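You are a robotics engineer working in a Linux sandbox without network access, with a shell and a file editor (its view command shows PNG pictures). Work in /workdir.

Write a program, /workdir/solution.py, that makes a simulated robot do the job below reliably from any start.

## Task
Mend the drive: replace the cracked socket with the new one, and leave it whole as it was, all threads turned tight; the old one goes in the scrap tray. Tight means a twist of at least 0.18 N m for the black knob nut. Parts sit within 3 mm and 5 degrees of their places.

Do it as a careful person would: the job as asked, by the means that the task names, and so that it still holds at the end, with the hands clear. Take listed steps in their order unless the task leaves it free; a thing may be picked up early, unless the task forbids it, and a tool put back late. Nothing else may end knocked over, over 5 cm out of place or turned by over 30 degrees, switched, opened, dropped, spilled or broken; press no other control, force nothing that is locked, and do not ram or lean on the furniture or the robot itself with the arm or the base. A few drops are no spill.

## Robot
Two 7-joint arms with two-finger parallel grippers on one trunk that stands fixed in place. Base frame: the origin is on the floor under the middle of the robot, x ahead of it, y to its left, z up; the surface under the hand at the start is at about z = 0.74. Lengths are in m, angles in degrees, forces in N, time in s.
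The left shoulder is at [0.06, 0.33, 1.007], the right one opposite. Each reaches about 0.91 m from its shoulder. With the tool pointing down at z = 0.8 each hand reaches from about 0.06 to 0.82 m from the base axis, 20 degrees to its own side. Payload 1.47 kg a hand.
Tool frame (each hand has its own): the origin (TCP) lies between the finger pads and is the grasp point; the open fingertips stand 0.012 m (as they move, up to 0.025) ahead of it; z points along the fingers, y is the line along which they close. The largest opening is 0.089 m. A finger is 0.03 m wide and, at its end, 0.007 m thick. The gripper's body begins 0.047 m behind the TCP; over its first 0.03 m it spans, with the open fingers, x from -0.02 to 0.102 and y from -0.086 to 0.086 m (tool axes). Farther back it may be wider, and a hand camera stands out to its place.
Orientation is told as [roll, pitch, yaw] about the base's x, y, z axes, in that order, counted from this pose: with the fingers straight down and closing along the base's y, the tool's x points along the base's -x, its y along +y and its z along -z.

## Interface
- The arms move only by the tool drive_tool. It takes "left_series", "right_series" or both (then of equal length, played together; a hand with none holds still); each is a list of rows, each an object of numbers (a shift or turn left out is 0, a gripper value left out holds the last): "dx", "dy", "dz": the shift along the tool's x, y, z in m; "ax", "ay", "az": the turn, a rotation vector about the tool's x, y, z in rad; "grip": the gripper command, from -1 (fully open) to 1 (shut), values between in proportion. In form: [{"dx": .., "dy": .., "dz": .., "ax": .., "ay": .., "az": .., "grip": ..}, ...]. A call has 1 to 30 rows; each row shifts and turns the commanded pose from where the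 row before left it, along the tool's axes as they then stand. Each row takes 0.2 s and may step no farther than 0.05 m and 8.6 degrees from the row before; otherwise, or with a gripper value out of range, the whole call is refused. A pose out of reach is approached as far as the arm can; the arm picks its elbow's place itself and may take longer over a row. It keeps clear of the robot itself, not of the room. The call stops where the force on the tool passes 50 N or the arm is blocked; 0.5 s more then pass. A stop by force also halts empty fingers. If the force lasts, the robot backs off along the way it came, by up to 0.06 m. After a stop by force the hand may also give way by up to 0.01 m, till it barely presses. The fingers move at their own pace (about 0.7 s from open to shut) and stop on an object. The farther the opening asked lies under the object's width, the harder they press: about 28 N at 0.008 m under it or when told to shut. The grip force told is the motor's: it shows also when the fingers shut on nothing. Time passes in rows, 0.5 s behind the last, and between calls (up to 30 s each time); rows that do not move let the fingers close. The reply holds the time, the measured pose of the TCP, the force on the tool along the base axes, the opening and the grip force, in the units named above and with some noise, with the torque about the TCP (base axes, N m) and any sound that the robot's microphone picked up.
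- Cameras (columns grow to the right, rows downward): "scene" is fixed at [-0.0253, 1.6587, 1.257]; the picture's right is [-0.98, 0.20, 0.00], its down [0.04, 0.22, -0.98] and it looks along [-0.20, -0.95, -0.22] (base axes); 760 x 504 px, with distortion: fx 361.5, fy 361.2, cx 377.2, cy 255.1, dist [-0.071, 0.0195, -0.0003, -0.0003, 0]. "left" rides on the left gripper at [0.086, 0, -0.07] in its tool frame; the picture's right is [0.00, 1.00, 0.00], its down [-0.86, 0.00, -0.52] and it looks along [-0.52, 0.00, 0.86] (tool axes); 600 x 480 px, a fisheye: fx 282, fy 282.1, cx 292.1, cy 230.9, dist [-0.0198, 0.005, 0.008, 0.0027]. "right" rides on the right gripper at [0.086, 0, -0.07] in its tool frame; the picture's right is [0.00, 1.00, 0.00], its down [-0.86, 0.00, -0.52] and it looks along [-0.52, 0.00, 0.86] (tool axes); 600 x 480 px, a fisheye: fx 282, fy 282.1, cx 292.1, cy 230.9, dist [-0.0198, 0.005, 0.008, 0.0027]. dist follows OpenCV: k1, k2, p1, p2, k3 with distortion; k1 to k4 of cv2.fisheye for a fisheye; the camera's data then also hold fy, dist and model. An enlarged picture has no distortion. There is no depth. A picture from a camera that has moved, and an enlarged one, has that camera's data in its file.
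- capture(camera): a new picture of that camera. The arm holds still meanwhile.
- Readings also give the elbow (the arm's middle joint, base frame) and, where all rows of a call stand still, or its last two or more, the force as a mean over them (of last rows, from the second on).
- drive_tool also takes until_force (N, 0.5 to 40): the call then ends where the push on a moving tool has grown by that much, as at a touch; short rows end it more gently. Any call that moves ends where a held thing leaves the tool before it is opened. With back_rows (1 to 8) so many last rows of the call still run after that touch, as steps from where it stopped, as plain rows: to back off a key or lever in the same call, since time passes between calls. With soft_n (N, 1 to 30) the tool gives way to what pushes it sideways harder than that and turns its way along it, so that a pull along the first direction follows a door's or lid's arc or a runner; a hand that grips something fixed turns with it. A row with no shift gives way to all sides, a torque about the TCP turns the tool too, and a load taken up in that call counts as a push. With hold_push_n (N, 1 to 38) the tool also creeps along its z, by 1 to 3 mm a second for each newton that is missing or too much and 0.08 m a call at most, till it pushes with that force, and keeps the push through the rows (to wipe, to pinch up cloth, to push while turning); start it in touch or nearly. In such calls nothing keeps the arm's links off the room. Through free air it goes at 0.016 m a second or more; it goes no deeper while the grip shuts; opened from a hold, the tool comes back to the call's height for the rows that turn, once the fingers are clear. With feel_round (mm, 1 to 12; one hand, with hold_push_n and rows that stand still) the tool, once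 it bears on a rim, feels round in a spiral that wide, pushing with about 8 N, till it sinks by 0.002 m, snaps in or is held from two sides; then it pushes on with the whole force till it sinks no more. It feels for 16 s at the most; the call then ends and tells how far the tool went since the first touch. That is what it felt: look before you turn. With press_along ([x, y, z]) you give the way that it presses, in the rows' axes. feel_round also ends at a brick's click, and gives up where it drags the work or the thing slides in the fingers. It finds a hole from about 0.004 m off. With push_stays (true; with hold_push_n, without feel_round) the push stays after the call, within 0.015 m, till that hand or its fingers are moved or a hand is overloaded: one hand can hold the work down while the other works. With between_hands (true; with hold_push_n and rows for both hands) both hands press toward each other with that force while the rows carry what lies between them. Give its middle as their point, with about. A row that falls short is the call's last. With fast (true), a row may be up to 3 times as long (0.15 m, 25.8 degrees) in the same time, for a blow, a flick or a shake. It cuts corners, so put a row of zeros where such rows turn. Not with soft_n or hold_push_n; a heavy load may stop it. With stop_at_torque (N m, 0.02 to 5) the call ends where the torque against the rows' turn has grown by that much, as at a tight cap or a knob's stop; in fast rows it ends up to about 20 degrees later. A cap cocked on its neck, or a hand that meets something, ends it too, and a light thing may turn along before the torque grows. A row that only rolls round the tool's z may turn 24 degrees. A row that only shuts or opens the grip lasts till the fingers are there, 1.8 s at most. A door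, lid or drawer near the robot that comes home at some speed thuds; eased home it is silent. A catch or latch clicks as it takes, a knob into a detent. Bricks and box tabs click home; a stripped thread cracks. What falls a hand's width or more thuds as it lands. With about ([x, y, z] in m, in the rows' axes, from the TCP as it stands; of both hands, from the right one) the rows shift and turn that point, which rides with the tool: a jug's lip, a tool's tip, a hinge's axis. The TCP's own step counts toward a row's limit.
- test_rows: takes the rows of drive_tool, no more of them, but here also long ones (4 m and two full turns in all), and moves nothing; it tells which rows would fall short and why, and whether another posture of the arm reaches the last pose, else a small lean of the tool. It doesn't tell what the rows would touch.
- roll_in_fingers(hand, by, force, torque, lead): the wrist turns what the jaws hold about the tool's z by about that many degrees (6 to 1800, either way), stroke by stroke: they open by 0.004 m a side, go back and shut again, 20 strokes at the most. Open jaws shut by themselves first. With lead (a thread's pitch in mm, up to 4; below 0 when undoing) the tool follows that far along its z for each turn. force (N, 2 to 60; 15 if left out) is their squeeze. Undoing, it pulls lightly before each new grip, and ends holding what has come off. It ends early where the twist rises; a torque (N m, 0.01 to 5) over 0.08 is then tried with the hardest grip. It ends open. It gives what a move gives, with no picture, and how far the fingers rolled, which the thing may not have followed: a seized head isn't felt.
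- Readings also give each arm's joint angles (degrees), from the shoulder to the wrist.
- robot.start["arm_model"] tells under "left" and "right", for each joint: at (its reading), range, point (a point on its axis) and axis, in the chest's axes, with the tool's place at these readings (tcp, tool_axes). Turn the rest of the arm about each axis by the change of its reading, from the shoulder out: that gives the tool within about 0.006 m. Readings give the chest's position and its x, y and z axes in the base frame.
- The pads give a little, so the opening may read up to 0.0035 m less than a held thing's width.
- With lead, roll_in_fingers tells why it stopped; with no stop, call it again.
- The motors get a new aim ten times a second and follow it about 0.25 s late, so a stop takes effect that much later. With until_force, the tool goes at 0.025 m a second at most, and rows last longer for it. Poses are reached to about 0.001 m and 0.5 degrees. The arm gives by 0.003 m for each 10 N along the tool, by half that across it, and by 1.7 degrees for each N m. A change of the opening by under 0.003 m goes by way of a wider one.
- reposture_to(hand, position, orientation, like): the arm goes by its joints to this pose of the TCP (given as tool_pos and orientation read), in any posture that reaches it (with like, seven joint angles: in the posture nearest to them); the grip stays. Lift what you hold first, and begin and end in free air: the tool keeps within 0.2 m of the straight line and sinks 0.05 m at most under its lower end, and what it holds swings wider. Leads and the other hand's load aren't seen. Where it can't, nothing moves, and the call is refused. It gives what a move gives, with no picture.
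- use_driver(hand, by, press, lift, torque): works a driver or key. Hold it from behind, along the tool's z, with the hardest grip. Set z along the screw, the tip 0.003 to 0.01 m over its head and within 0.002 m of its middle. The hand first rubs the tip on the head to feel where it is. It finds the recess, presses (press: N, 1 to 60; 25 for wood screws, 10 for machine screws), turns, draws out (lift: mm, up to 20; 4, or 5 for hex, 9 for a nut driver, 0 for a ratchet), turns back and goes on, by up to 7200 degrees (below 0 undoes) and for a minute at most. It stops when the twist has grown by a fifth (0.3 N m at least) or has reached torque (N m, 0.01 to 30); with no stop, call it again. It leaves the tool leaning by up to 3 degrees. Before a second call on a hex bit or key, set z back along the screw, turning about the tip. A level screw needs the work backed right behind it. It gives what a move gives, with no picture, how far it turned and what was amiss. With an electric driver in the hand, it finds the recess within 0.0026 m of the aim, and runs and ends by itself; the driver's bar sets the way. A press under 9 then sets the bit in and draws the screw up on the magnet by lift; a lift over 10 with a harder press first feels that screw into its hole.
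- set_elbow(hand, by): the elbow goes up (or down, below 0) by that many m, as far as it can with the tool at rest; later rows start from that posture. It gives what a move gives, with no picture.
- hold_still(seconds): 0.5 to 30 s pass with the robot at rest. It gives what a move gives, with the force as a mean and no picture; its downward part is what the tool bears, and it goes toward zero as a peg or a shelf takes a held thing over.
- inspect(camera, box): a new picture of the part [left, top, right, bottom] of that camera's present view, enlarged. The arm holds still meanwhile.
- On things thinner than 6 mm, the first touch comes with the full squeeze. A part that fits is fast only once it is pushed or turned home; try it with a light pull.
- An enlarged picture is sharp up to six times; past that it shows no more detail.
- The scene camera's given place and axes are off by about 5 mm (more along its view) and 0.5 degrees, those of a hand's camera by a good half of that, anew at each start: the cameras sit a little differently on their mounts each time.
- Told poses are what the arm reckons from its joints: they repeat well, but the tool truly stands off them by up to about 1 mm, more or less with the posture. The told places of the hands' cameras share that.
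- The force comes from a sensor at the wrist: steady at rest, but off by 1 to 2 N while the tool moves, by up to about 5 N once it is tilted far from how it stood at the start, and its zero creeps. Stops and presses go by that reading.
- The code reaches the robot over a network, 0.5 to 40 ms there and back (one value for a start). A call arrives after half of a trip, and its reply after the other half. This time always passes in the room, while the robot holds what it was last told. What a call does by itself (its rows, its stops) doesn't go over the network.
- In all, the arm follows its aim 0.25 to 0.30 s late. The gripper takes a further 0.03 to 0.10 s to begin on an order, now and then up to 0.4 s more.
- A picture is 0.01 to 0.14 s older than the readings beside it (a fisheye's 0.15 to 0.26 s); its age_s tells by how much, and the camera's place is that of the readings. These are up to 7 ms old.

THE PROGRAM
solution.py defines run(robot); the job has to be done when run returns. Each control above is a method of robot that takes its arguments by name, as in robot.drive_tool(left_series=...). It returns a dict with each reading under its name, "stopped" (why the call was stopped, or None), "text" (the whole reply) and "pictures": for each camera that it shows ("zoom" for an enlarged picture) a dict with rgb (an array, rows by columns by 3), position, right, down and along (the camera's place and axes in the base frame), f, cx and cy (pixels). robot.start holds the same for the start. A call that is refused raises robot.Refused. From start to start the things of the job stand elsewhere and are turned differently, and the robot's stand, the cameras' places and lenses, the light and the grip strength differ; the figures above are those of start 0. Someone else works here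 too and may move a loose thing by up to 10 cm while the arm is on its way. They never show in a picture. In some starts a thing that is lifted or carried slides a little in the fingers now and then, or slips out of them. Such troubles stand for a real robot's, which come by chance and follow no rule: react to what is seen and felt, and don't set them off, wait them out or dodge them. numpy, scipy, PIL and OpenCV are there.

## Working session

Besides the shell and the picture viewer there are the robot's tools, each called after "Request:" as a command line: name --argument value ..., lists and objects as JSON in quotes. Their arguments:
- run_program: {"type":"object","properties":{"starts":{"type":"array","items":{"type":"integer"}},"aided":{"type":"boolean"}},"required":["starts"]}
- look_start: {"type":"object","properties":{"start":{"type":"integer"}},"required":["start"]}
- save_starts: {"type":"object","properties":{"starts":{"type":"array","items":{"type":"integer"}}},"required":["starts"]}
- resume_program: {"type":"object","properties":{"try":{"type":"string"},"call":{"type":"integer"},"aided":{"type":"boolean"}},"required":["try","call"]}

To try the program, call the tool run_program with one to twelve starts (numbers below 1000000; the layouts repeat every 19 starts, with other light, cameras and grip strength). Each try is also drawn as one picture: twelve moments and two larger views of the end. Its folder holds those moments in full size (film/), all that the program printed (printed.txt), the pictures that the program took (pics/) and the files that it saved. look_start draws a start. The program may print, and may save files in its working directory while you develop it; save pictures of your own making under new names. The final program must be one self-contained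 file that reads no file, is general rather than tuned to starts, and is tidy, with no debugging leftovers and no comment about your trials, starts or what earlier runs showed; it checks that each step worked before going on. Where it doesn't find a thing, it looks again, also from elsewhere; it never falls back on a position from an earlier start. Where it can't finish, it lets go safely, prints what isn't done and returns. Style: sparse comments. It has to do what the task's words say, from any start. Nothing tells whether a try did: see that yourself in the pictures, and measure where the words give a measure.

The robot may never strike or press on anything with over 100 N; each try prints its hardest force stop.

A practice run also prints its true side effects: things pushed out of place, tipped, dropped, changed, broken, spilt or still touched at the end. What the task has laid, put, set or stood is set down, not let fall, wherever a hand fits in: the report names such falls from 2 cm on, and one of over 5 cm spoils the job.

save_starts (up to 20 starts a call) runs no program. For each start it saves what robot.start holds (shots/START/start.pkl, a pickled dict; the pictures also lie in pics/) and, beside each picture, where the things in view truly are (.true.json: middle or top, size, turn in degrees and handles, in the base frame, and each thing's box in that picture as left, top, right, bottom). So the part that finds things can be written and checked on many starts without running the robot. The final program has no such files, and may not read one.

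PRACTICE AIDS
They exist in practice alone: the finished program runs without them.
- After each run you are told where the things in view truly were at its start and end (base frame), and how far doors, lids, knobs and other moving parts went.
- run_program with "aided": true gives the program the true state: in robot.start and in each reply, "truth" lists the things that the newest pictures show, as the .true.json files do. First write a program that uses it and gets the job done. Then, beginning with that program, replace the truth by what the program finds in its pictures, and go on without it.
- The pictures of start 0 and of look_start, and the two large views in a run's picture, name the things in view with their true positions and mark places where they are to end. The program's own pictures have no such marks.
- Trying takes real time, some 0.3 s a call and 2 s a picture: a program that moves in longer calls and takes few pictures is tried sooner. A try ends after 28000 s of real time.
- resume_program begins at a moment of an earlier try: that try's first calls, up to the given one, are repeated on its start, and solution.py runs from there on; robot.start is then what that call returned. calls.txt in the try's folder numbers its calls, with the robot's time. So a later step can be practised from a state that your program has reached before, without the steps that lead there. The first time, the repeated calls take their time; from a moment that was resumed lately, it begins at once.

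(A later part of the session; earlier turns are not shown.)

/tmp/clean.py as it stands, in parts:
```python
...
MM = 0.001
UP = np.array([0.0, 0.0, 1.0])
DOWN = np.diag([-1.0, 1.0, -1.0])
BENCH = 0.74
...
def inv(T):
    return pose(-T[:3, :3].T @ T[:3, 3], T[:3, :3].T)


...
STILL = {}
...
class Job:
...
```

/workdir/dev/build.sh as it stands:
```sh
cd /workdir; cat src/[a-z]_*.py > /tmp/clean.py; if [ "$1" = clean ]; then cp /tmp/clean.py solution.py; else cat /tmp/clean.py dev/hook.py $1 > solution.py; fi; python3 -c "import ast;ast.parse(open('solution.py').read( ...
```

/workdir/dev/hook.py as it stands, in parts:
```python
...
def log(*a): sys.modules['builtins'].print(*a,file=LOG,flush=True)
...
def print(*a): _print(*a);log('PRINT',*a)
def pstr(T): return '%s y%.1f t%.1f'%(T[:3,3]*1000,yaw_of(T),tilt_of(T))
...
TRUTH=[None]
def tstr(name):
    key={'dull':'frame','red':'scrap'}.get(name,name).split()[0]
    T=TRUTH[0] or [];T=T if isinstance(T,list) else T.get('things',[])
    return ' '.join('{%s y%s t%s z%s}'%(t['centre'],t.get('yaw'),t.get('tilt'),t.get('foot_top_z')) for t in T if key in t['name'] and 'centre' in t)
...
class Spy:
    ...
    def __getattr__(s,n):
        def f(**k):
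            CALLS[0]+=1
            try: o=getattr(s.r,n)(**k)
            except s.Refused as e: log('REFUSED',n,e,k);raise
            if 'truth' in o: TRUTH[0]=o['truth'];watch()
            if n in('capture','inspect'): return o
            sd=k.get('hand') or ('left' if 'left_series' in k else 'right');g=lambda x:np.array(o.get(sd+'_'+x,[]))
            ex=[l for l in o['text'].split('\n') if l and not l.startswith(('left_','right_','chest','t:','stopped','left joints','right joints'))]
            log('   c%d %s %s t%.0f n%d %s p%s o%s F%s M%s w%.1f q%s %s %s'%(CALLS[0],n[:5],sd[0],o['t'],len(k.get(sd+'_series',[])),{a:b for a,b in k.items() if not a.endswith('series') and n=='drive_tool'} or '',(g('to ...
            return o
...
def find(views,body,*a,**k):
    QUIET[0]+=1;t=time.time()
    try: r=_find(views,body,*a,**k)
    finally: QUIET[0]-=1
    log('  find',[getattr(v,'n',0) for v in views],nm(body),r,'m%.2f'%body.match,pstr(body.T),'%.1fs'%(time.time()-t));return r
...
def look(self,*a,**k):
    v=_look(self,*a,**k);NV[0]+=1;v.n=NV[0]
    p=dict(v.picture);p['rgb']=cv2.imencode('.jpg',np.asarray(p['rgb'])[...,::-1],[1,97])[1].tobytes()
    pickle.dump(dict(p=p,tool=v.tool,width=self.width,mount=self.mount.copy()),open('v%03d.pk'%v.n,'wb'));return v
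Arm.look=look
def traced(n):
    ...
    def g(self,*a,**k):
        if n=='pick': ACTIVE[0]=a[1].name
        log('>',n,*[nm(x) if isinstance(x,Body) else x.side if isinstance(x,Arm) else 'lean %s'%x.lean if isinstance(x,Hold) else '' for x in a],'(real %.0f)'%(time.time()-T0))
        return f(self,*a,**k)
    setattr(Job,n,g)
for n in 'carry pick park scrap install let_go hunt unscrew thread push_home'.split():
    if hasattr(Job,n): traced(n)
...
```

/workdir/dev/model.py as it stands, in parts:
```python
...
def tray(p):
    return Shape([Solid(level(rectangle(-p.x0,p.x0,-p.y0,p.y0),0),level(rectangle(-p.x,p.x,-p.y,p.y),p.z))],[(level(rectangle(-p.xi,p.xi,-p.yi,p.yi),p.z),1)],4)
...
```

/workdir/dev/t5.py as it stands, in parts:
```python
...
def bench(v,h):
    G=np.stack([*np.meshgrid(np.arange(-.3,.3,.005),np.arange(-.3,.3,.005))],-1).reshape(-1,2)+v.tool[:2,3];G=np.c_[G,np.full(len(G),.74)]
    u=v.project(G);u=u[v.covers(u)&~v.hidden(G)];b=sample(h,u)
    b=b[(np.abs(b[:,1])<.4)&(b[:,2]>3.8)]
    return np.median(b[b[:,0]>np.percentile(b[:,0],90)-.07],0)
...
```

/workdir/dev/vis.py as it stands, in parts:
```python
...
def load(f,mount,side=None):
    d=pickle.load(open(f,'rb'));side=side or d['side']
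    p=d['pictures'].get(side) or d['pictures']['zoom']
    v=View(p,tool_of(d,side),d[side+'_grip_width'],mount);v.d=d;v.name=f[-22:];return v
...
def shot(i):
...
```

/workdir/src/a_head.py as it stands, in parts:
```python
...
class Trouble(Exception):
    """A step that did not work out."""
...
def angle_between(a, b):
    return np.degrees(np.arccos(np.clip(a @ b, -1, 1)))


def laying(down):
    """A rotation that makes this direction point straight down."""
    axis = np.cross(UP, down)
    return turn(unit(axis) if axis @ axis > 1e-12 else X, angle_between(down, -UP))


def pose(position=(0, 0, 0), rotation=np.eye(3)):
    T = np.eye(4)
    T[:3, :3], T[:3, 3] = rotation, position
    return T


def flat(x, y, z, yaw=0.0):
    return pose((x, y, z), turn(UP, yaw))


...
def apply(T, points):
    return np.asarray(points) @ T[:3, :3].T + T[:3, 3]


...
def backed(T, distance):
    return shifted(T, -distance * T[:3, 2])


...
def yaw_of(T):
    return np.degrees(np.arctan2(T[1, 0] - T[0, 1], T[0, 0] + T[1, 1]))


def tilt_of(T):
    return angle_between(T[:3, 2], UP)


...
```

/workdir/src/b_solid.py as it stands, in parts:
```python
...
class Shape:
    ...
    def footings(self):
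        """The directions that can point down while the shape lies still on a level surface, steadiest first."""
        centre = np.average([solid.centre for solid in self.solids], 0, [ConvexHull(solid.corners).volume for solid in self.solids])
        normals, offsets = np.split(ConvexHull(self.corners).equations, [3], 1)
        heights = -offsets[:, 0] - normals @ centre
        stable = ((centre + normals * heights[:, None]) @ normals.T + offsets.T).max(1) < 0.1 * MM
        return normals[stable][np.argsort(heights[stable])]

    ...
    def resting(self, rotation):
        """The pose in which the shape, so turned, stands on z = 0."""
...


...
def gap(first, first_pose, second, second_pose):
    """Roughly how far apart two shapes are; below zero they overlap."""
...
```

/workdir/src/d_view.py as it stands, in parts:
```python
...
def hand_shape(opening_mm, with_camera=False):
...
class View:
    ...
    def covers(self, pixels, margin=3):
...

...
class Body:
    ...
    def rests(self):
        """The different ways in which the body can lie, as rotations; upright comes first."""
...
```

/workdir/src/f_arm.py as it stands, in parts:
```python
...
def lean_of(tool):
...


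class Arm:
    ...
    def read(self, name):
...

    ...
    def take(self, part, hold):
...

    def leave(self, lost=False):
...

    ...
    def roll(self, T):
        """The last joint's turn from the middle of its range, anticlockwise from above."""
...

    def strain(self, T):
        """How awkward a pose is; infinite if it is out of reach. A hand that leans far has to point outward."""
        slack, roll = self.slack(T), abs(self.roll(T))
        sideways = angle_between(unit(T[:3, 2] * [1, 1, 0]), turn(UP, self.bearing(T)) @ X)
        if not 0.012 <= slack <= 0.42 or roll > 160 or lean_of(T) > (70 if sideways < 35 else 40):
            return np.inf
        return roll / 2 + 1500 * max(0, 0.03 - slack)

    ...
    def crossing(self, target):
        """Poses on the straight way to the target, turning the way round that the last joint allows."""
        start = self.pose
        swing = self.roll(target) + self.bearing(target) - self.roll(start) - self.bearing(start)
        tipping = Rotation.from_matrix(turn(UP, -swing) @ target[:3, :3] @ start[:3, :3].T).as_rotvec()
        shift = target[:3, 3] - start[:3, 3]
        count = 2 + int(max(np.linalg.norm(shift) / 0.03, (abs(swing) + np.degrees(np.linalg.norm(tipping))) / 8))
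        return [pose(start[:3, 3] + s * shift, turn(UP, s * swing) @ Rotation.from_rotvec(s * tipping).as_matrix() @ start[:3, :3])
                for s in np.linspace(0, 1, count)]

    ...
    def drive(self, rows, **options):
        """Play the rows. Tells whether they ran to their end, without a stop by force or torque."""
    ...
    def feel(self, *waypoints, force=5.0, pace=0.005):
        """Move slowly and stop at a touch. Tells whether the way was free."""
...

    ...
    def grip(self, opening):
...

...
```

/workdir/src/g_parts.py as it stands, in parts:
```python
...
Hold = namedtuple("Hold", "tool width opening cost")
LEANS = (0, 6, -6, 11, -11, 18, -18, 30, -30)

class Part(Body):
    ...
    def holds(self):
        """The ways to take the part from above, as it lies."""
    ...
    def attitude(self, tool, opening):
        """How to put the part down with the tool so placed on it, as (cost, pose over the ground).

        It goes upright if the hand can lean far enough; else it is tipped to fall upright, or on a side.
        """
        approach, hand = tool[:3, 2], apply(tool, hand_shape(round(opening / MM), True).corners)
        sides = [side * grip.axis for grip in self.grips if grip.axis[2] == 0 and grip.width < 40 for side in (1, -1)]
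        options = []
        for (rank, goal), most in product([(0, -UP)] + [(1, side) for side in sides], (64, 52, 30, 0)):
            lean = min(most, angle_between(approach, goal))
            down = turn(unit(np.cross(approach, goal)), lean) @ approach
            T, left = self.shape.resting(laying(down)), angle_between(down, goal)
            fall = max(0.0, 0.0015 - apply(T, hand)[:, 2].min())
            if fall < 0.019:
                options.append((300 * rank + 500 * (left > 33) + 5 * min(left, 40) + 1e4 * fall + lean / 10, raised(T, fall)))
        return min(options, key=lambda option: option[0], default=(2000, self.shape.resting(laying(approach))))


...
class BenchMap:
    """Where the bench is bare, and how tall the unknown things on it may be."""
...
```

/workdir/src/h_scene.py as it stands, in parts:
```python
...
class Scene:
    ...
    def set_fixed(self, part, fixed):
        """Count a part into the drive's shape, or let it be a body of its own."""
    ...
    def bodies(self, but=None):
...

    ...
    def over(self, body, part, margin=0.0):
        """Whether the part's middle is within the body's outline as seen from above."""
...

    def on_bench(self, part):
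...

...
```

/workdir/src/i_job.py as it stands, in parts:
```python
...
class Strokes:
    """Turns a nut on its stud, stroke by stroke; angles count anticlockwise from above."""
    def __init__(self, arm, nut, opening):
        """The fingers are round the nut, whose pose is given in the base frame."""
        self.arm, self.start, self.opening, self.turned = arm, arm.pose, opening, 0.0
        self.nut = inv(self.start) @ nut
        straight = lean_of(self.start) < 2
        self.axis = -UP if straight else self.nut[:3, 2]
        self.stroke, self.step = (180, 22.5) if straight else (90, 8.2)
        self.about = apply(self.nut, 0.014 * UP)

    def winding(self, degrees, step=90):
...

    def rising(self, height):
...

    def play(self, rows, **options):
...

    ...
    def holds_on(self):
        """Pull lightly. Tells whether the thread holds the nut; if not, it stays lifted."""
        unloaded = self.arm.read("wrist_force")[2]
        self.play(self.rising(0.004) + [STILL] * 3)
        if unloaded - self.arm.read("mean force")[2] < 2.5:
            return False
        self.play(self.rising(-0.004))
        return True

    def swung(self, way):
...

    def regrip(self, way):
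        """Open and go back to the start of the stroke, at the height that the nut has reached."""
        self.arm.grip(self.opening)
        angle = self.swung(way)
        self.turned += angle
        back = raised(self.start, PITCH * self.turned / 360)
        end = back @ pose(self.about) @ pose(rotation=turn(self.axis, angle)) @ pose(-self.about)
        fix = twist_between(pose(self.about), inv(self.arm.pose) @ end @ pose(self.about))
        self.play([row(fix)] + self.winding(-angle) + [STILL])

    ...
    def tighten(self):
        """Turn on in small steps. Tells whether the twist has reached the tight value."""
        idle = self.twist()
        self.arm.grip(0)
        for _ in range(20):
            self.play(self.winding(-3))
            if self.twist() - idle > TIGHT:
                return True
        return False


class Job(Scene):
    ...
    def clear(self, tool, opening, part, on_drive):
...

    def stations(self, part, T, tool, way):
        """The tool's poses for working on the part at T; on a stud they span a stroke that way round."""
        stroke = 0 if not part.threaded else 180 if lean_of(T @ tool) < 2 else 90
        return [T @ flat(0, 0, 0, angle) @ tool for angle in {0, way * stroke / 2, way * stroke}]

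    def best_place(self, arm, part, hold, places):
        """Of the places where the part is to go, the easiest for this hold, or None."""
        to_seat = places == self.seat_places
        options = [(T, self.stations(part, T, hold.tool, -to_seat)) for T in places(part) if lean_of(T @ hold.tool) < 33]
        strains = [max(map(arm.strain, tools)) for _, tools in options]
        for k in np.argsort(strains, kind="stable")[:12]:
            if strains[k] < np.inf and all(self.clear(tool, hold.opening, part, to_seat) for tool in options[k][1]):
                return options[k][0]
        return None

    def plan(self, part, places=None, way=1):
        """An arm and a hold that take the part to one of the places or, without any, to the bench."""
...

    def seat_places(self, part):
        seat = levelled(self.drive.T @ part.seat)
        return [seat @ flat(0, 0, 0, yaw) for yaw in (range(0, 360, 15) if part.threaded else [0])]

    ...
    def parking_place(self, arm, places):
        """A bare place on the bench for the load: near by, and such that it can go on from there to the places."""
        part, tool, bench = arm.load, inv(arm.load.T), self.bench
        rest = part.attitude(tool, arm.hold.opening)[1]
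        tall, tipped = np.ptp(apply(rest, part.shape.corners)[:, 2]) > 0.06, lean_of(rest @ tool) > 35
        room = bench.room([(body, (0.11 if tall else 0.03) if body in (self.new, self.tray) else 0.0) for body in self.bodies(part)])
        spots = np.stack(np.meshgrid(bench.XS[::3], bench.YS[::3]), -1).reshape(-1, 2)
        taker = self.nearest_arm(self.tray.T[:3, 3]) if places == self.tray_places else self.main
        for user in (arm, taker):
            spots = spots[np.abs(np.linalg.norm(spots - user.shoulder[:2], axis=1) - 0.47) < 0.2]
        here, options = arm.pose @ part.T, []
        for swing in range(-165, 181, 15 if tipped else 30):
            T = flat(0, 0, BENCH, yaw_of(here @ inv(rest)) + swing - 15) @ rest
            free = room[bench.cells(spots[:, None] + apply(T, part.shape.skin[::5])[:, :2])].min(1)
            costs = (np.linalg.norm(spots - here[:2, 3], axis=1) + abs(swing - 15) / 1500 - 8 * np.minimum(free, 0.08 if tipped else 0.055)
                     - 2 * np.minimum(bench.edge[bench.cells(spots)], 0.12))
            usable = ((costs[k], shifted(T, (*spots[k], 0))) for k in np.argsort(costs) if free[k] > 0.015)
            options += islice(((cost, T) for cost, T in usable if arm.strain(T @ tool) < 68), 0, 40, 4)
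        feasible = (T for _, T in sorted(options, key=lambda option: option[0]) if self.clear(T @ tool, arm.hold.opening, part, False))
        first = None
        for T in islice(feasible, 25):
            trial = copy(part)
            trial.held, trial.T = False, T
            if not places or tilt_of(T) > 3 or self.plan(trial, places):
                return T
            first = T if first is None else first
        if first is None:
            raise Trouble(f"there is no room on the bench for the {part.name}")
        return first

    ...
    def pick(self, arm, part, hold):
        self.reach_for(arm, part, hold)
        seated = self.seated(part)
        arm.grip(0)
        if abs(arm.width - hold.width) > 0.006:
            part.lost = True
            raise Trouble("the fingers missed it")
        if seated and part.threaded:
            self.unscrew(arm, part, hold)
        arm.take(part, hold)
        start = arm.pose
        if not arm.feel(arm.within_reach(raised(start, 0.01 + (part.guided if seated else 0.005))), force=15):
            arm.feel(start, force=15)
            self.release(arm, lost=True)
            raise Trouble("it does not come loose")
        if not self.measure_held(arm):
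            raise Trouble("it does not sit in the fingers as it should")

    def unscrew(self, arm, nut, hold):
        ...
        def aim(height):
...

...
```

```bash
            arm.feel(start, force=15)
            self.release(arm, lost=True)
            raise Trouble("it does not come loose")
        if not self.measure_held(arm):
            raise Trouble("it does not sit in the fingers as it should")

    def unscrew(self, arm, nut, hold):
        strokes = Strokes(arm, nut.T, hold.opening)
        while strokes.turned < 9 * 360:
            strokes.wind(1)
            if not strokes.holds_on():
                nut.T = arm.pose @ strokes.nut
                return
            strokes.regrip(1)
            nut.T = raised(nut.T, PITCH * strokes.stroke / 360)
        raise Trouble("it does not come off its thread")

    def convey(self, arm, target):
        """Carry the load, just clear of all that is in the way, until it hovers over the target."""
        skyline = self.bench.skyline(self.bodies(arm.load))
        points = np.vstack([hand_shape(round(arm.width / MM), True).skin, apply(arm.load.T, arm.load.shape.skin)])
        poses = arm.crossing(target)
        needed = [T[2, 3] + (skyline[self.bench.cells(apply(T, points))] - apply(T, points)[:, 2]).max() for T in poses]
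        heights = [min(max(needed[max(0, k - 1):k + 2]), BENCH + 0.29) for k in range(len(poses))]
        poses = [arm.within_reach(raised(T, height - T[2, 3])) for T, height in zip(poses, heights)]
        arm.move(*arm.way_up(arm.pose, heights[0]), *poses[1:], pace=0.04)

    def lower(self, arm, target):
        """Come down on the target from wherever the hand hovers. Tells whether the way was free."""
        return arm.feel(*arm.way_up(target, arm.pose[2, 3])[::-1], target)

    def release(self, arm, lost=False):
        part, tool = arm.load, arm.pose
        arm.leave(lost)
        arm.grip(arm.hold.opening)
        arm.move(*(arm.within_reach(backed(tool, distance)) for distance in (0.025, LOOK_DISTANCE)), pace=0.015)

    def set_down(self, arm, place, seen=True):
        """Lower the load until it stands, and let go. A load that is tipped is let go just over the bench."""
        part = arm.load
        target, tipped = place @ inv(part.T), lean_of(place @ inv(part.T)) > 35
        if not self.lower(arm, raised(target, 0.005)):
            if arm.pose[2, 3] - target[2, 3] > (0.012 if seen else 0.05):
                self.bench.bare &= ~self.bench.under(apply(place, part.shape.corners))
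                raise Trouble("something is in the way where it is to be put down")
        elif arm.feel(raised(target, -0.001 if tipped else -0.02), force=3, pace=0.002) and not tipped:
            raise Trouble("it found nothing to stand on")
        self.release(arm, lost=not seen or min(angle_between(R[2], place[2, :3]) for R in part.rests()) > 5)

    def park(self, arm, places):
        part = arm.load
        place = self.parking_place(arm, places)
        self.convey(arm, place @ inv(part.T))
        self.set_down(arm, place, self.measure_held(arm))
        if not part.lost:
            self.measure_part(arm, part)

    def scrap(self, arm, part, place):
        before = self.tray.T
        self.convey(arm, place @ inv(part.T))
        seen = self.measure_held(arm, [self.tray.corners()], {self.tray: ON_BENCH})
        self.confirm(self.tray, before, 0.3, 0.01)
        self.set_down(arm, shifted(place, (self.tray.T[:3, 3] - before[:3, 3]) * [1, 1, 0]), seen)
        before = self.tray.T
        self.measure(arm, {self.tray: ON_BENCH, part: ANYHOW}, self.tray.corners())
        self.confirm(self.tray, before, 0.3, 0.01)
        self.confirm(part, part.T, 0.3, 1)
        part.lost = False

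    def install(self, arm, part, place):
        seat = inv(levelled(self.drive.T)) @ place

        def aim(height):
            return raised(levelled(self.drive.T) @ seat, height) @ inv(part.T)

        def sight():
            before = self.drive.T
            seen = self.measure_held(arm, [apply(before @ seat @ inv(part.T), part.corners(1.3))], {self.drive: ON_BENCH})
            self.confirm(self.drive, before, 0.45, 0.02)
            if not seen or arm.strain(aim(0)) == np.inf or not self.clear(aim(0), arm.width, part, True):
                raise Trouble("it has slid in the fingers")

        self.convey(arm, aim(0))
        sight()
        for attempt in range(4):
            if not self.lower(arm, aim(part.guided + 0.004)):
                raise Trouble("something is in the way of its seat")
            sight()
            arm.settle(aim(part.guided + 0.003))
            if self.start_thread(arm, aim(part.guided - 0.004)) if part.threaded else self.push_home(arm, aim(0), attempt > 0):
                break
            arm.feel(raised(arm.pose, aim(part.guided + 0.004)[2, 3] - arm.pose[2, 3]), force=15)
        else:
            raise Trouble("it does not go in")
        self.release(arm)
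        self.measure_part(arm, part)
        if part.threaded:
            self.screw_down(part)
        off = inv(self.drive.T @ part.seat) @ part.T
        if np.hypot(*off[:2, 3]) > 0.002 or abs(off[2, 3]) > 0.0025 or (abs(yaw_of(off)) > 3 and not part.threaded):
            raise Trouble("it does not sit right")
        self.set_fixed(part, True)

    def push_home(self, arm, home, search):
        arm.feel(raised(home, -0.004), force=8, pace=0.002)
        if search and arm.pose[2, 3] - home[2, 3] > 0.003:
            arm.drive([STILL] * 3, hold_push_n=10, feel_round=2.5, press_along=(-arm.pose[2, :3]).tolist())
        if arm.pose[2, 3] - home[2, 3] > 0.004:
            return False
        arm.feel(raised(arm.pose, -0.008), force=12, pace=0.001)
        return arm.pose[2, 3] - home[2, 3] < 0.0027

    def start_thread(self, arm, on_stud):
        """Set the held nut on its stud and turn it until the thread holds it."""
        arm.feel(on_stud, force=3, pace=0.001)
        strokes = Strokes(arm, arm.pose @ arm.load.T, arm.hold.opening)
        for _ in range(3):
            strokes.play(strokes.rising(-0.001) + strokes.winding(-strokes.stroke, 12) + [STILL] * 2, stop_at_torque=0.1)
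            strokes.play(strokes.rising(0.001) + [STILL])
            if strokes.holds_on():
                return True
            strokes.play(strokes.winding(-strokes.swung(-1)) + strokes.rising(-0.004))
        return False

    def screw_down(self, nut):
        arm, hold = self.plan(nut, way=-1) or (None, None)
        if arm is None:
            raise Trouble("no hand can turn it")
        self.reach_for(arm, nut, hold)
        strokes, high = Strokes(arm, nut.T, hold.opening), nut.T
        while strokes.turned > -9 * 360:
            free = strokes.wind(-1)
            strokes.regrip(-1)
            nut.T = raised(high, PITCH * strokes.turned / 360)
            if not free:
                if strokes.tighten():
                    arm.take(nut, hold)
                    self.release(arm)
                    return self.measure_part(arm, nut)
                strokes.regrip(-1)
        raise Trouble("it does not turn tight")


def run(robot):
    job = Job(robot)
    steps = list(job.steps())
    for done, (name, step) in enumerate(steps):
        try:
            step()
        except (Trouble, robot.Refused) as trouble:
            print(f"Stopped: {trouble}. Not done: " + "; ".join(name for name, _ in steps[done:]) + ".")
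            break
    else:
        print("The drive is mended.")
    for _ in range(4):
        try:
            job.recover()
            for arm in job.arms:
                arm.rest()
            return
        except (Trouble, robot.Refused) as trouble:
            print(f"Clearing the hands: {trouble}")
E
python3 - <<'E'
def sub(f,a,b,n=1):
    s=open(f).read(); assert a in s,(f,a); open(f,'w').write(s.replace(a,b,n))
sub('/workdir/src/a_head.py','from functools import cached_property, lru_cache\nfrom itertools import product','from copy import copy\nfrom functools import cached_property, lru_cache, partial\nfrom itertools import islice, product')
sub('/workdir/src/f_arm.py','if stopped and (not options or "left the tool" in text):','if stopped and not ("until_force" in options or "stop_at_torque" in options or "feel_round" in options) or "left the tool" in text:')
E
ls src
```

```text
a_head.py
b_solid.py
c_parts.py
d_view.py
e_find.py
f_arm.py
g_parts.py
h_scene.py
i_job.py
```

```bash
cd /workdir && cat > dev/ed.py <<'E'
def sub(f,a,b,n=1):
    f='/workdir/'+(f if '/' in f else 'src/'+f+'.py');s=open(f).read(); assert a in s,(f,a); open(f,'w').write(s.replace(a,b,n))
E
python3 - <<'E'
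exec(open('/workdir/dev/ed.py').read())
sub('i_job','''        self.about = apply(self.nut, 0.014 * UP)
''','''        self.about, self.unloaded = apply(self.nut, 0.014 * UP), arm.read("wrist_force")[2]
''')
sub('i_job','''        unloaded = self.arm.read("wrist_force")[2]
        self.play(self.rising(0.004) + [STILL] * 3)
        if unloaded -''','''        self.play(self.rising(0.004) + [STILL] * 3)
        if self.unloaded -''')
sub('i_job','''        angle = self.swung(way)
''','''        angle, self.unloaded = self.swung(way), self.arm.read("wrist_force")[2]
''')
sub('i_job','''        arm.grip(0)
        if abs(arm.width - hold.width) > 0.006:
            part.lost = True
            raise Trouble("the fingers missed it")
        if seated and part.threaded:
            self.unscrew(arm, part, hold)
''','''        if seated and part.threaded:
            self.unscrew(arm, part, hold)
        arm.grip(0)
        if abs(arm.width - hold.width) > 0.006:
            part.lost = True
            raise Trouble("the fingers missed it")
''')
sub('i_job','''        arm.feel(on_stud, force=3, pace=0.001)
        strokes = Strokes(arm, arm.pose @ arm.load.T, arm.hold.opening)
''','''        strokes = Strokes(arm, arm.pose @ arm.load.T, arm.hold.opening)
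        arm.feel(on_stud, force=3, pace=0.001)
''')
sub('i_job','''            strokes.play(strokes.rising(-0.001) + strokes.winding(-strokes.stroke, 12) + [STILL] * 2, stop_at_torque=0.1)
            strokes.play(strokes.rising(0.001) + [STILL])
''','''            strokes.play(strokes.rising(-0.001) + strokes.winding(-strokes.stroke, 12) + strokes.rising(0.002), stop_at_torque=0.1)
''')
sub('i_job','strokes.rising(-0.004))\n        return False','strokes.rising(-0.005))\n        return False')
sub('i_job','for swing in range(-165, 181, 15 if tipped else 30):','for swing in range(-180, 180, 15 if tipped else 30):')
sub('i_job','+ swing - 15) @ rest','+ swing) @ rest')
sub('i_job','abs(swing - 15)','abs(swing)')
sub('i_job','for k in np.argsort(costs) if free','for k in np.argsort(costs)[:400] if free')
sub('i_job','''                if arm is None:
                    part.lost = True
''','''                if arm is None and part is self.old and self.over(self.tray, part, -0.015):
                    return
                if arm is None:
                    part.lost = True
''')
sub('dev/hook.py',"'lean %s'%x.lean","'lean %.0f w%.0f'%(lean_of(a[1].T@x.tool),x.width*1e3)")
sub('dev/hook.py',"'carry pick park scrap install let_go hunt unscrew thread push_home'","'carry pick park scrap install recover hunt locate unscrew start_thread screw_down push_home'")
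sub('dev/hook.py',"mount=self.mount.copy())","mount=self.mount.copy(),truth=TRUTH[0])")
sub('dev/hook.py',"key={'dull':'frame','red':'scrap'}.get(name,name).split()[0]","key={'dull':'frame','red':'scrap'}.get(name,name).split()[0].replace('first','knob').replace('second','knob')")
sub('dev/hook.py',"if n=='pick': ACTIVE[0]=a[1].name","""if n=='pick': ACTIVE[0]=a[1].name
        if n=='locate':
            pickle.dump(dict(name=a[0].name,T=a[0].T,drive=self.drive.T,tray=self.tray.T,parts=[(p.name,p.T,p.fixed,p.lost,p.offset) for p in self.parts]),open('loc%03d.pk'%(NV[0]+1),'wb'))
            r=f(self,*a,**k);log('NOTE located',a[0].name,pstr(a[0].T),'m%.2f'%a[0].match,tstr(a[0].name),'loc%03d'%NV[0]);return r""")
sub('dev/hook.py',"not n.endswith" if False else "if not a.endswith('series') and","if not a.endswith('series') and a not in('about','press_along') and")
E
cat > dev/t7.py <<'E'
exec(open('/workdir/dev/vis.py').read())
for f in ['f_arm','g_parts','h_scene','i_job']: exec(compile(open(f'/workdir/src/{f}.py').read(),f,'exec'))
class R:
    Refused=KeyError
def setup(i):
    V,L=shot(i);R.start=V[0].d;J=Job(R)
    V=[a.wide for a in J.arms];J.drive.T=L['drive frame'];J.main=J.arms[0]
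    J.new.T=L['new socket'];J.new.lost=False;find(V,J.tray,[J.drive],(.55,0),.5,least=.25);J.tray.lost=False
    J.bench=BenchMap(V,J.bodies());return J
def fake(arm,T):
    arm.readings.update({arm.side+'_tool_pos':T[:3,3],arm.side+'_orientation':Rotation.from_matrix(T[:3,:3]@DOWN).as_euler('xyz',degrees=True)})
def go(J,p,places,out):
    if p.fixed: J.set_fixed(p,False)
    for k in range(5):
        if not places and J.on_bench(p): return
        arm,h=(places and J.plan(p,places)) or J.plan(p) or (None,None)
        if arm is None: out.append(p.name+' FAIL');return
        T=p.T@h.tool;fake(arm,T);arm.take(p,h)
        P=J.best_place(arm,p,h,places) if places else None;direct=P is not None
        if not direct: P=J.parking_place(arm,places)
        out.append('%s:%s w%.0f l%.0f>%.0f r%.0f>%.0f%s'%(p.name[:3],arm.side[0],h.width*1e3,lean_of(T),lean_of(P@h.tool),arm.roll(T),arm.roll(P@h.tool),' t%.0f z%.0f'%(tilt_of(P),1e3*(apply(P,p.shape.corners)[:,2].min()-BENCH)) if tilt_of(P)>1 else ''))
        fake(arm,P@h.tool);arm.leave()
        if direct and places==J.seat_places: J.set_fixed(p,True)
        if not direct and tilt_of(P)>1:
            d=min([-UP,*p.shape.footings[:]],key=lambda d:angle_between(d,-P[2,:3])-20*(abs(d[2])<.1 or d[2]<-.99));p.T=flat(*P[:2,3],BENCH,yaw_of(P@inv(pose(rotation=laying(d)))))@p.shape.resting(laying(d))
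        if direct: return
    out.append('LOOP')
if __name__=='__main__':
  for i in map(int,sys.argv[1:]):
    J=setup(i);t=time.time();out=[]
    try:
        for p in J.covers: go(J,p,None,out)
        go(J,J.old,J.tray_places,out)
        for p in [J.new]+J.covers[::-1]: go(J,p,J.seat_places,out)
    except Trouble as e: out.append(str(e))
    print(i,*[o for o in out if ' l0>0' not in o or ':r' in o or o[:3] in('new','cra')],len(out),'%.0fs'%(time.time()-t),sep=' | ',flush=True)
E
(python3 dev/t7.py 0 1 2 3 4 5 6 7 8 9 > /tmp/a.txt 2>&1 &) ; python3 dev/t7.py 10 11 12 13 14 15 16 17 18 2>&1 | tail -20; sleep 20; cat /tmp/a.txt
```

```text
10 | cra:l w67 l0>0 r23>-8 | new:l w67 l0>0 r-112>-157 | 14 | 4s
11 | sec:l w29 l18>18 r-66>-66 | cra:r w67 l6>6 r-7>-9 | new:l w67 l0>0 r-10>49 | sec:l w29 l11>11 r-14>48 | 14 | 3s
12 | cra:r w67 l0>0 r-74>6 | new:r w67 l0>0 r-77>106 | 14 | 3s
13 | cra:r w67 l6>6 r-57>54 | new:r w67 l6>6 r-2>123 | 14 | 4s
14 | cra:r w67 l11>11 r-42>6 | new:l w67 l0>0 r-20>19 | 14 | 4s
15 | cra:l w67 l11>11 r-18>18 | new:l w67 l0>0 r12>-16 | 14 | 4s
16 | cra:r w67 l0>0 r-81>-44 | new:l w67 l0>0 r-32>-13 | 14 | 4s
17 | sec:l w29 l11>11 r-67>-82 | cra:l w67 l0>0 r-85>-89 | cra:r w67 l11>11 r20>124 | new:r w67 l30>30 r69>-133 | sec:l w29 l11>11 r14>45 | 15 | 5s
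18 | cra:l w67 l0>0 r-14>-3 | new:l w22 l11>11 r0>-25 | new:l w67 l0>0 r-111>-14 | 15 | 4s
0 | cra:l w67 l0>0 r16>35 | new:l w67 l0>0 r50>16 | 14 | 4s
1 | cra:l w67 l0>0 r-27>-42 | new:l w67 l0>0 r90>-27 | 14 | 3s
2 | cra:l w67 l11>11 r27>-159 | new:l w67 l0>0 r42>30 | 14 | 4s
3 | cra:r w67 l0>0 r-52>-2 | new:l w67 l0>0 r7>17 | 14 | 4s
4 | cra:l w67 l0>0 r25>-26 | new:l w67 l0>0 r-39>25 | 14 | 4s
5 | cra:r w67 l0>0 r-32>4 | new:l w67 l0>0 r-52>-147 | 14 | 5s
6 | sec:l w29 l6>6 r-38>-30 | cra:r w67 l11>11 r-32>-27 | new:l w67 l0>0 r-31>-154 | sec:l w29 l6>6 r17>40 | 14 | 4s
7 | cra:r w67 l0>0 r73>-0 | new:l w67 l0>0 r-89>137 | 14 | 3s
8 | cra:l w67 l6>6 r57>-132 | new:l w22 l0>0 r38>49 | new:l w67 l0>0 r-43>59 | 15 | 4s
9 | cra:l w67 l0>0 r-10>-12 | new:l w67 l0>0 r-51>-10 | 14 | 3s
```

```bash
cd /workdir && python3 - <<'E'
exec(open('/workdir/dev/ed.py').read())
sub('g_parts','LEANS = (0, 6, -6, 11, -11, 18, -18, 30, -30)','LEANS = (0, 5, -5, 9, -9, 13, -13, 19, -19, 30, -30)')
sub('f_arm','''    def strain(self, T):''','''    def strain(self, T, reserve=True):''')
sub('f_arm','''        if not 0.012 <= slack <= 0.42 or roll > 160 or lean_of''','''        if not 0.005 + 0.007 * reserve <= slack <= 0.42 or roll > 166 - 14 * reserve or lean_of''')
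s=open('/workdir/src/i_job.py').read()
a=s.index('    def best_place(');b=s.index('    def seat_places')
s=s[:a]+'''    def deliveries(self, arm, part, hold, places):
        """The places to which this hold can bring the part, easiest first, each as (strain, place, the tool's poses)."""
        to_seat, options = places == self.seat_places, []
        for T in places(part):
            if lean_of(T @ hold.tool) < (22 if to_seat else 33):
                tools = self.stations(part, T, hold.tool, -to_seat)
                options.append((max(arm.strain(tool, not part.held) for tool in tools), T, tools))
        return sorted((option for option in options if option[0] < np.inf), key=lambda option: option[0])

    def best_place(self, arm, part, hold, places):
        return next((T for _, T, tools in self.deliveries(arm, part, hold, places)[:12]
                     if all(self.clear(tool, hold.opening, part, places == self.seat_places) for tool in tools)), None)

    def plan(self, part, places=None, way=1):
        """An arm and a hold that take the part to one of the places or, without any, to the bench."""
        seated, options = self.seated(part), []
        for hold, arm in product(part.holds(), self.arms):
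            tools = self.stations(part, part.T, hold.tool, way * seated)
            cost = hold.cost + max(map(arm.strain, tools)) + 100 * (arm is not self.main)
            if cost < np.inf and places:
                cost += min((strain for strain, *_ in self.deliveries(arm, part, hold, places)), default=np.inf)
            elif cost < np.inf and not seated:
                cost += 3 * part.attitude(hold.tool, hold.opening)[0]
            options.append((cost, arm, hold, tools))
        for cost, arm, hold, tools in sorted(options, key=lambda option: option[0]):
            if (cost < np.inf and gap(part.shape, np.eye(4), hand_shape(round(hold.opening / MM), True), hold.tool) > 0
                    and all(self.clear(tool, hold.opening, part, seated) for tool in tools + [backed(tools[0], 0.03)])
                    and (not places or self.best_place(arm, part, hold, places) is not None)):
                return arm, hold
        return None

'''+s[b:]
s=s.replace('arm.strain(aim(0)) == np.inf','arm.strain(aim(0), False) == np.inf')
s=s.replace('for angle in {0, way * stroke / 2, way * stroke}]','for angle in np.linspace(0, way * stroke, 3 if way * stroke else 1)]')
s=s.replace('for yaw in (range(0, 360, 15) if part.threaded','for yaw in (range(0, 360, 20) if part.threaded')
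open('/workdir/src/i_job.py','w').write(s)
E
cat > dev/t10.py <<'E'
__name__='x';exec(open('/workdir/dev/t7.py').read())
J=setup(int(sys.argv[1]));rng=np.random.default_rng(1)
for p in J.parts[1:-1]:
    J.set_fixed(p,False);T0=p.T
    for R in p.rests()[1:]:
        p.T=flat(.45,.35,BENCH,rng.uniform(0,360))@p.shape.resting(R);out=[];t=time.time()
        try: go(J,p,J.seat_places,out)
        except Trouble as e: out.append(str(e))
        print((-R[2]).round(1),*out,'%.0fs'%(time.time()-t),sep=' | ',flush=True)
        if p.fixed: J.set_fixed(p,False)
    p.lost=True
    J.parts[0].lost=True
    if J.parts[0].fixed: J.set_fixed(J.parts[0],False)
E
(python3 dev/t7.py 2 6 8 10 11 13 14 17 18 > /tmp/a.txt 2>&1 &) ; python3 dev/t10.py 0 2>&1 | tail -30; cat /tmp/a.txt
```

```text
[-0. -0.  1.] | sec:l w29 l30>60 r-16>-14 t90 z0 | sec:l w29 l30>60 r-5>-14 | sec:l w29 l0>0 r-7>95 | 3s
[ 0.3 -0.6 -0.7] | sec:l w29 l30>13 r-68>50 | 0s
[ 0.9 -0.4 -0. ] | sec:l w29 l30>60 r19>-8 | sec:l w29 l0>0 r-4>90 | 2s
[-0. -0.  1.] | gua:l w37 l19>64 r-18>-119 t114 z1 | gua:l w29 l13>64 r51>123 t26 z0 | gua:l w37 l0>0 r-59>-77 | 1s
[ 0.  1. -0.] | gua:l w29 l13>64 r-62>125 t26 z0 | gua:l w37 l0>0 r-58>-77 | 1s
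[ 0. -1. -0.] | spr:l w61 l30>60 r45>-6 | spr:l w12 l0>0 r87>-73 | 1s
[-0. -0.  1.] | spr:l w61 l30>60 r19>16 t90 z7 | spr:l w61 l30>60 r6>16 | spr:l w12 l0>0 r-82>-73 | 2s
[-1. -0. -0.] | spr:l w12 l5>64 r-33>-13 t21 z0 | spr:l w12 l0>0 r-6>107 | 1s
[ 0.3  1.  -0. ] | mot:l w48 l19>64 r-73>4 t5 z0 | mot:l w52 l0>0 r-68>-82 | 1s
[-0.3  1.  -0. ] | mot:l w48 l18>64 r114>18 t29 z0 | mot:l w52 l0>0 r-81>-82 | 1s
[-0.6 -0.8 -0. ] | mot:l w48 l35>64 r124>3 t19 z0 | mot:l w52 l0>0 r92>-82 | 1s
[-1.  -0.   0.1] | mot:l w48 l16>64 r14>2 t17 z0 | mot:l w52 l0>0 r-9>98 | 1s
[ 0.9 -0.  -0.3] | there is no room on the bench for the motor | 1s
[ 0.6 -0.7 -0.5] | mot:l w48 l1>62 r-123>-22 | mot:l w52 l0>0 r39>-82 | 1s
[0.4 0.1 0.9] | mot:l w48 l0>0 r-66>-67 t155 z0 | mot:l w48 l0>0 r-67>-67 t155 z0 | mot:l w48 l0>0 r-67>-67 t155 z0 | mot:l w48 l0>0 r-67>-67 t155 z0 | mot:l w48 l0>0 r-67>-67 t155 z0 | LOOP | 3s
[ 0.  -0.2  1. ] | mot:l w48 l1>0 r80>79 t169 z0 | mot:l w48 l1>0 r79>79 t169 z0 | mot:l w48 l1>0 r79>79 t169 z0 | mot:l w48 l1>0 r79>79 t169 z0 | mot:l w48 l1>0 r79>79 t169 z0 | LOOP | 3s
[-0. -0.  1.] | kee:l w68 l30>60 r34>-5 t90 z2 | kee:l w68 l30>60 r-2>-5 | kee:l w22 l0>0 r-92>17 | 2s
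[ 1. -0. -0.] | kee:l w68 l19>64 r132>10 t7 z3 | kee:l w22 l0>0 r95>17 | 1s
[ 0. -1. -0.] | kee:l w22 l19>64 r-16>-11 t7 z1 | kee:l w22 l0>0 r-5>-163 | 1s
[ 0. -1. -0.] | cra:l w67 l30>60 r1>-2 | cra:l w67 l0>0 r-1>-164 | 4s
[ 0.  1. -0.] | cra:l w67 l30>60 r-2>-11 | cra:l w67 l0>0 r-5>16 | 1s
[ 0.1 -0.   1. ] | cra:l w67 l30>60 r9>-11 t90 z3 | cra:l w67 l30>60 r-4>-10 | cra:l w67 l0>0 r-5>16 | 2s
[ 1. -0. -0.] | cra:l w20 l0>64 r82>-81 t26 z12 | cra:l w67 l0>0 r94>16 | 1s
2 | cra:l w67 l9>9 r32>21 | new:l w67 l0>0 r42>30 | 14 | 5s
6 | sec:l w29 l5>5 r-37>-30 | cra:r w67 l9>9 r-31>-26 | new:l w67 l0>0 r149>26 | sec:l w29 l5>5 r17>50 | 14 | 5s
8 | cra:l w67 l5>5 r61>1 | new:l w22 l0>0 r38>49 | new:l w67 l0>0 r-43>59 | 15 | 5s
10 | cra:l w67 l0>0 r23>-8 | new:l w67 l5>5 r71>24 | 14 | 4s
11 | sec:l w29 l19>19 r-66>-66 | cra:r w67 l5>5 r-7>-9 | new:l w67 l0>0 r-10>49 | sec:l w29 l13>13 r-14>49 | 14 | 4s
```

```bash
cd /workdir && python3 - <<'E'
exec(open('/workdir/dev/ed.py').read())
sub('g_parts','grip.width < 40','grip.width < 55')
sub('g_parts','(64, 52, 30, 0)','(78, 64, 52, 30, 0)')
sub('g_parts','if fall < 0.019:','if fall < 0.019 and (lean < 35 or tool[:3, 0] @ down < 0.35):')
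sub('g_parts','500 * (left > 33) + 5 * min(left, 40)','500 * (left > 30) + 6 * min(left, 40)')
sub('f_arm','(70 if sideways < 35 else 40)','(82 if sideways < 30 else 40)')
sub('i_job','''            options += islice(((cost, T) for cost, T in usable if arm.strain(T @ tool) < 68), 0, 40, 4)''','''            strained = ((cost, arm.strain(T @ tool), T) for cost, T in usable)
            options += islice(((cost + strain / 400, T) for cost, strain, T in strained if strain < 68), 0, 40, 4)''')
E
cat > dev/x_nut2.py <<'E'
_steps=Job.steps
def steps(self):
    S=list(_steps(self));return [S[0],S[2],S[-2]]
Job.steps=steps
E
bash dev/build.sh dev/x_nut2.py
```

```text
1588 solution.py
```

Request:
run_program --starts '[30,19]' --aided true

```text
start 30: the program ran to its end; ended at 1238 s after 559 calls; force stops 0; side effects: none; picture: runs/016_start30/film.png
truly, at the start (base frame, m): drive frame middle [0.658, 0.081, 0.805], turned -65.0 degrees; new socket middle [0.48, -0.063, 0.752], turned -143.0 degrees; keeper block middle [0.684, 0.04, 0.846], turned -65.0 degrees; drive motor middle [0.638, 0.104, 0.816], turned -65.0 degrees; pulley guard middle [0.664, 0.084, 0.872], turned -65.0 degrees; tension spring pack middle [0.632, 0.039, 0.864], turned -65.0 degrees; black knob nut middle [0.619, 0.179, 0.873], turned -65.0 degrees; black knob nut middle [0.708, -0.011, 0.873], turned -65.0 degrees; cracked socket middle [0.676, 0.057, 0.828], turned -65.0 degrees; scrap tray top [0.583, -0.246, 0.744], turned -117.0 degrees; scrap tray middle [0.583, -0.246, 0.752], turned -120.0 degrees
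truly, at the end (base frame, m): drive frame middle [0.657, 0.081, 0.805], turned -65.0 degrees; new socket middle [0.48, -0.063, 0.752], turned -143.0 degrees; keeper block middle [0.683, 0.04, 0.846], turned -65.0 degrees; drive motor middle [0.638, 0.103, 0.816], turned -65.0 degrees; pulley guard middle [0.664, 0.084, 0.872], turned -65.0 degrees; tension spring pack middle [0.631, 0.039, 0.864], turned -65.0 degrees; black knob nut middle [0.62, 0.179, 0.873], turned -65.0 degrees; black knob nut middle [0.525, 0.066, 0.75], turned -80.0 degrees; cracked socket middle [0.675, 0.057, 0.828], turned -65.0 degrees; scrap tray top [0.583, -0.246, 0.744], turned -117.0 degrees
second knob nut: it does not sit in the fingers as it should
second knob nut: the second knob nut is nowhere to be seen
second knob nut: the second knob nut is nowhere to be seen
second knob nut: the second knob nut is nowhere to be seen
second knob nut: the second knob nut is nowhere to be seen
second knob nut: the second knob nut is nowhere to be seen
second knob nut: the second knob nut is nowhere to be seen
second knob nut: the second knob nut is nowhere to be seen
second knob nut: the second knob nut is nowhere to be seen
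second knob nut: the second knob nut is nowhere to be seen
second knob nut: the second knob nut is nowhere to be seen
second knob nut: the second knob nut is nowhere to be seen
second knob nut: the second knob nut is nowhere to be seen
second knob nut: the second knob nut is nowhere to be seen
Stopped: the second knob nut could not be moved. Not done: take off the second knob nut; fit the second knob nut.

start 19: the program ran to its end; ended at 343 s after 169 calls; force stops 0; side effects: none; picture: runs/016_start19/film.png
truly, at the start (base frame, m): drive frame middle [0.564, 0.118, 0.805], turned -100.0 degrees; new socket middle [0.359, 0.041, 0.752], turned -84.0 degrees; keeper block middle [0.562, 0.069, 0.846], turned -100.0 degrees; drive motor middle [0.56, 0.147, 0.816], turned -100.0 degrees; pulley guard middle [0.57, 0.117, 0.872], turned -100.0 degrees; tension spring pack middle [0.518, 0.098, 0.864], turned -100.0 degrees; black knob nut middle [0.587, 0.22, 0.873], turned -100.0 degrees; black knob nut middle [0.553, 0.013, 0.873], turned -100.0 degrees; cracked socket middle [0.565, 0.088, 0.828], turned -100.0 degrees; scrap tray top [0.458, -0.145, 0.744], turned -58.0 degrees; scrap tray middle [0.458, -0.145, 0.752], turned -60.0 degrees
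truly, at the end (base frame, m): drive frame middle [0.563, 0.118, 0.805], turned -100.0 degrees; new socket middle [0.359, 0.041, 0.752], turned -84.0 degrees; keeper block middle [0.561, 0.069, 0.846], turned -100.0 degrees; drive motor middle [0.559, 0.147, 0.816], turned -100.0 degrees; pulley guard middle [0.569, 0.117, 0.872], turned -100.0 degrees; tension spring pack middle [0.517, 0.098, 0.864], turned -100.0 degrees; black knob nut middle [0.587, 0.22, 0.873], turned -100.0 degrees; black knob nut middle [0.551, 0.013, 0.873], turned 50.0 degrees; cracked socket middle [0.564, 0.087, 0.828], turned -100.0 degrees; scrap tray top [0.458, -0.145, 0.744], turned -58.0 degrees
The drive is mended.
```

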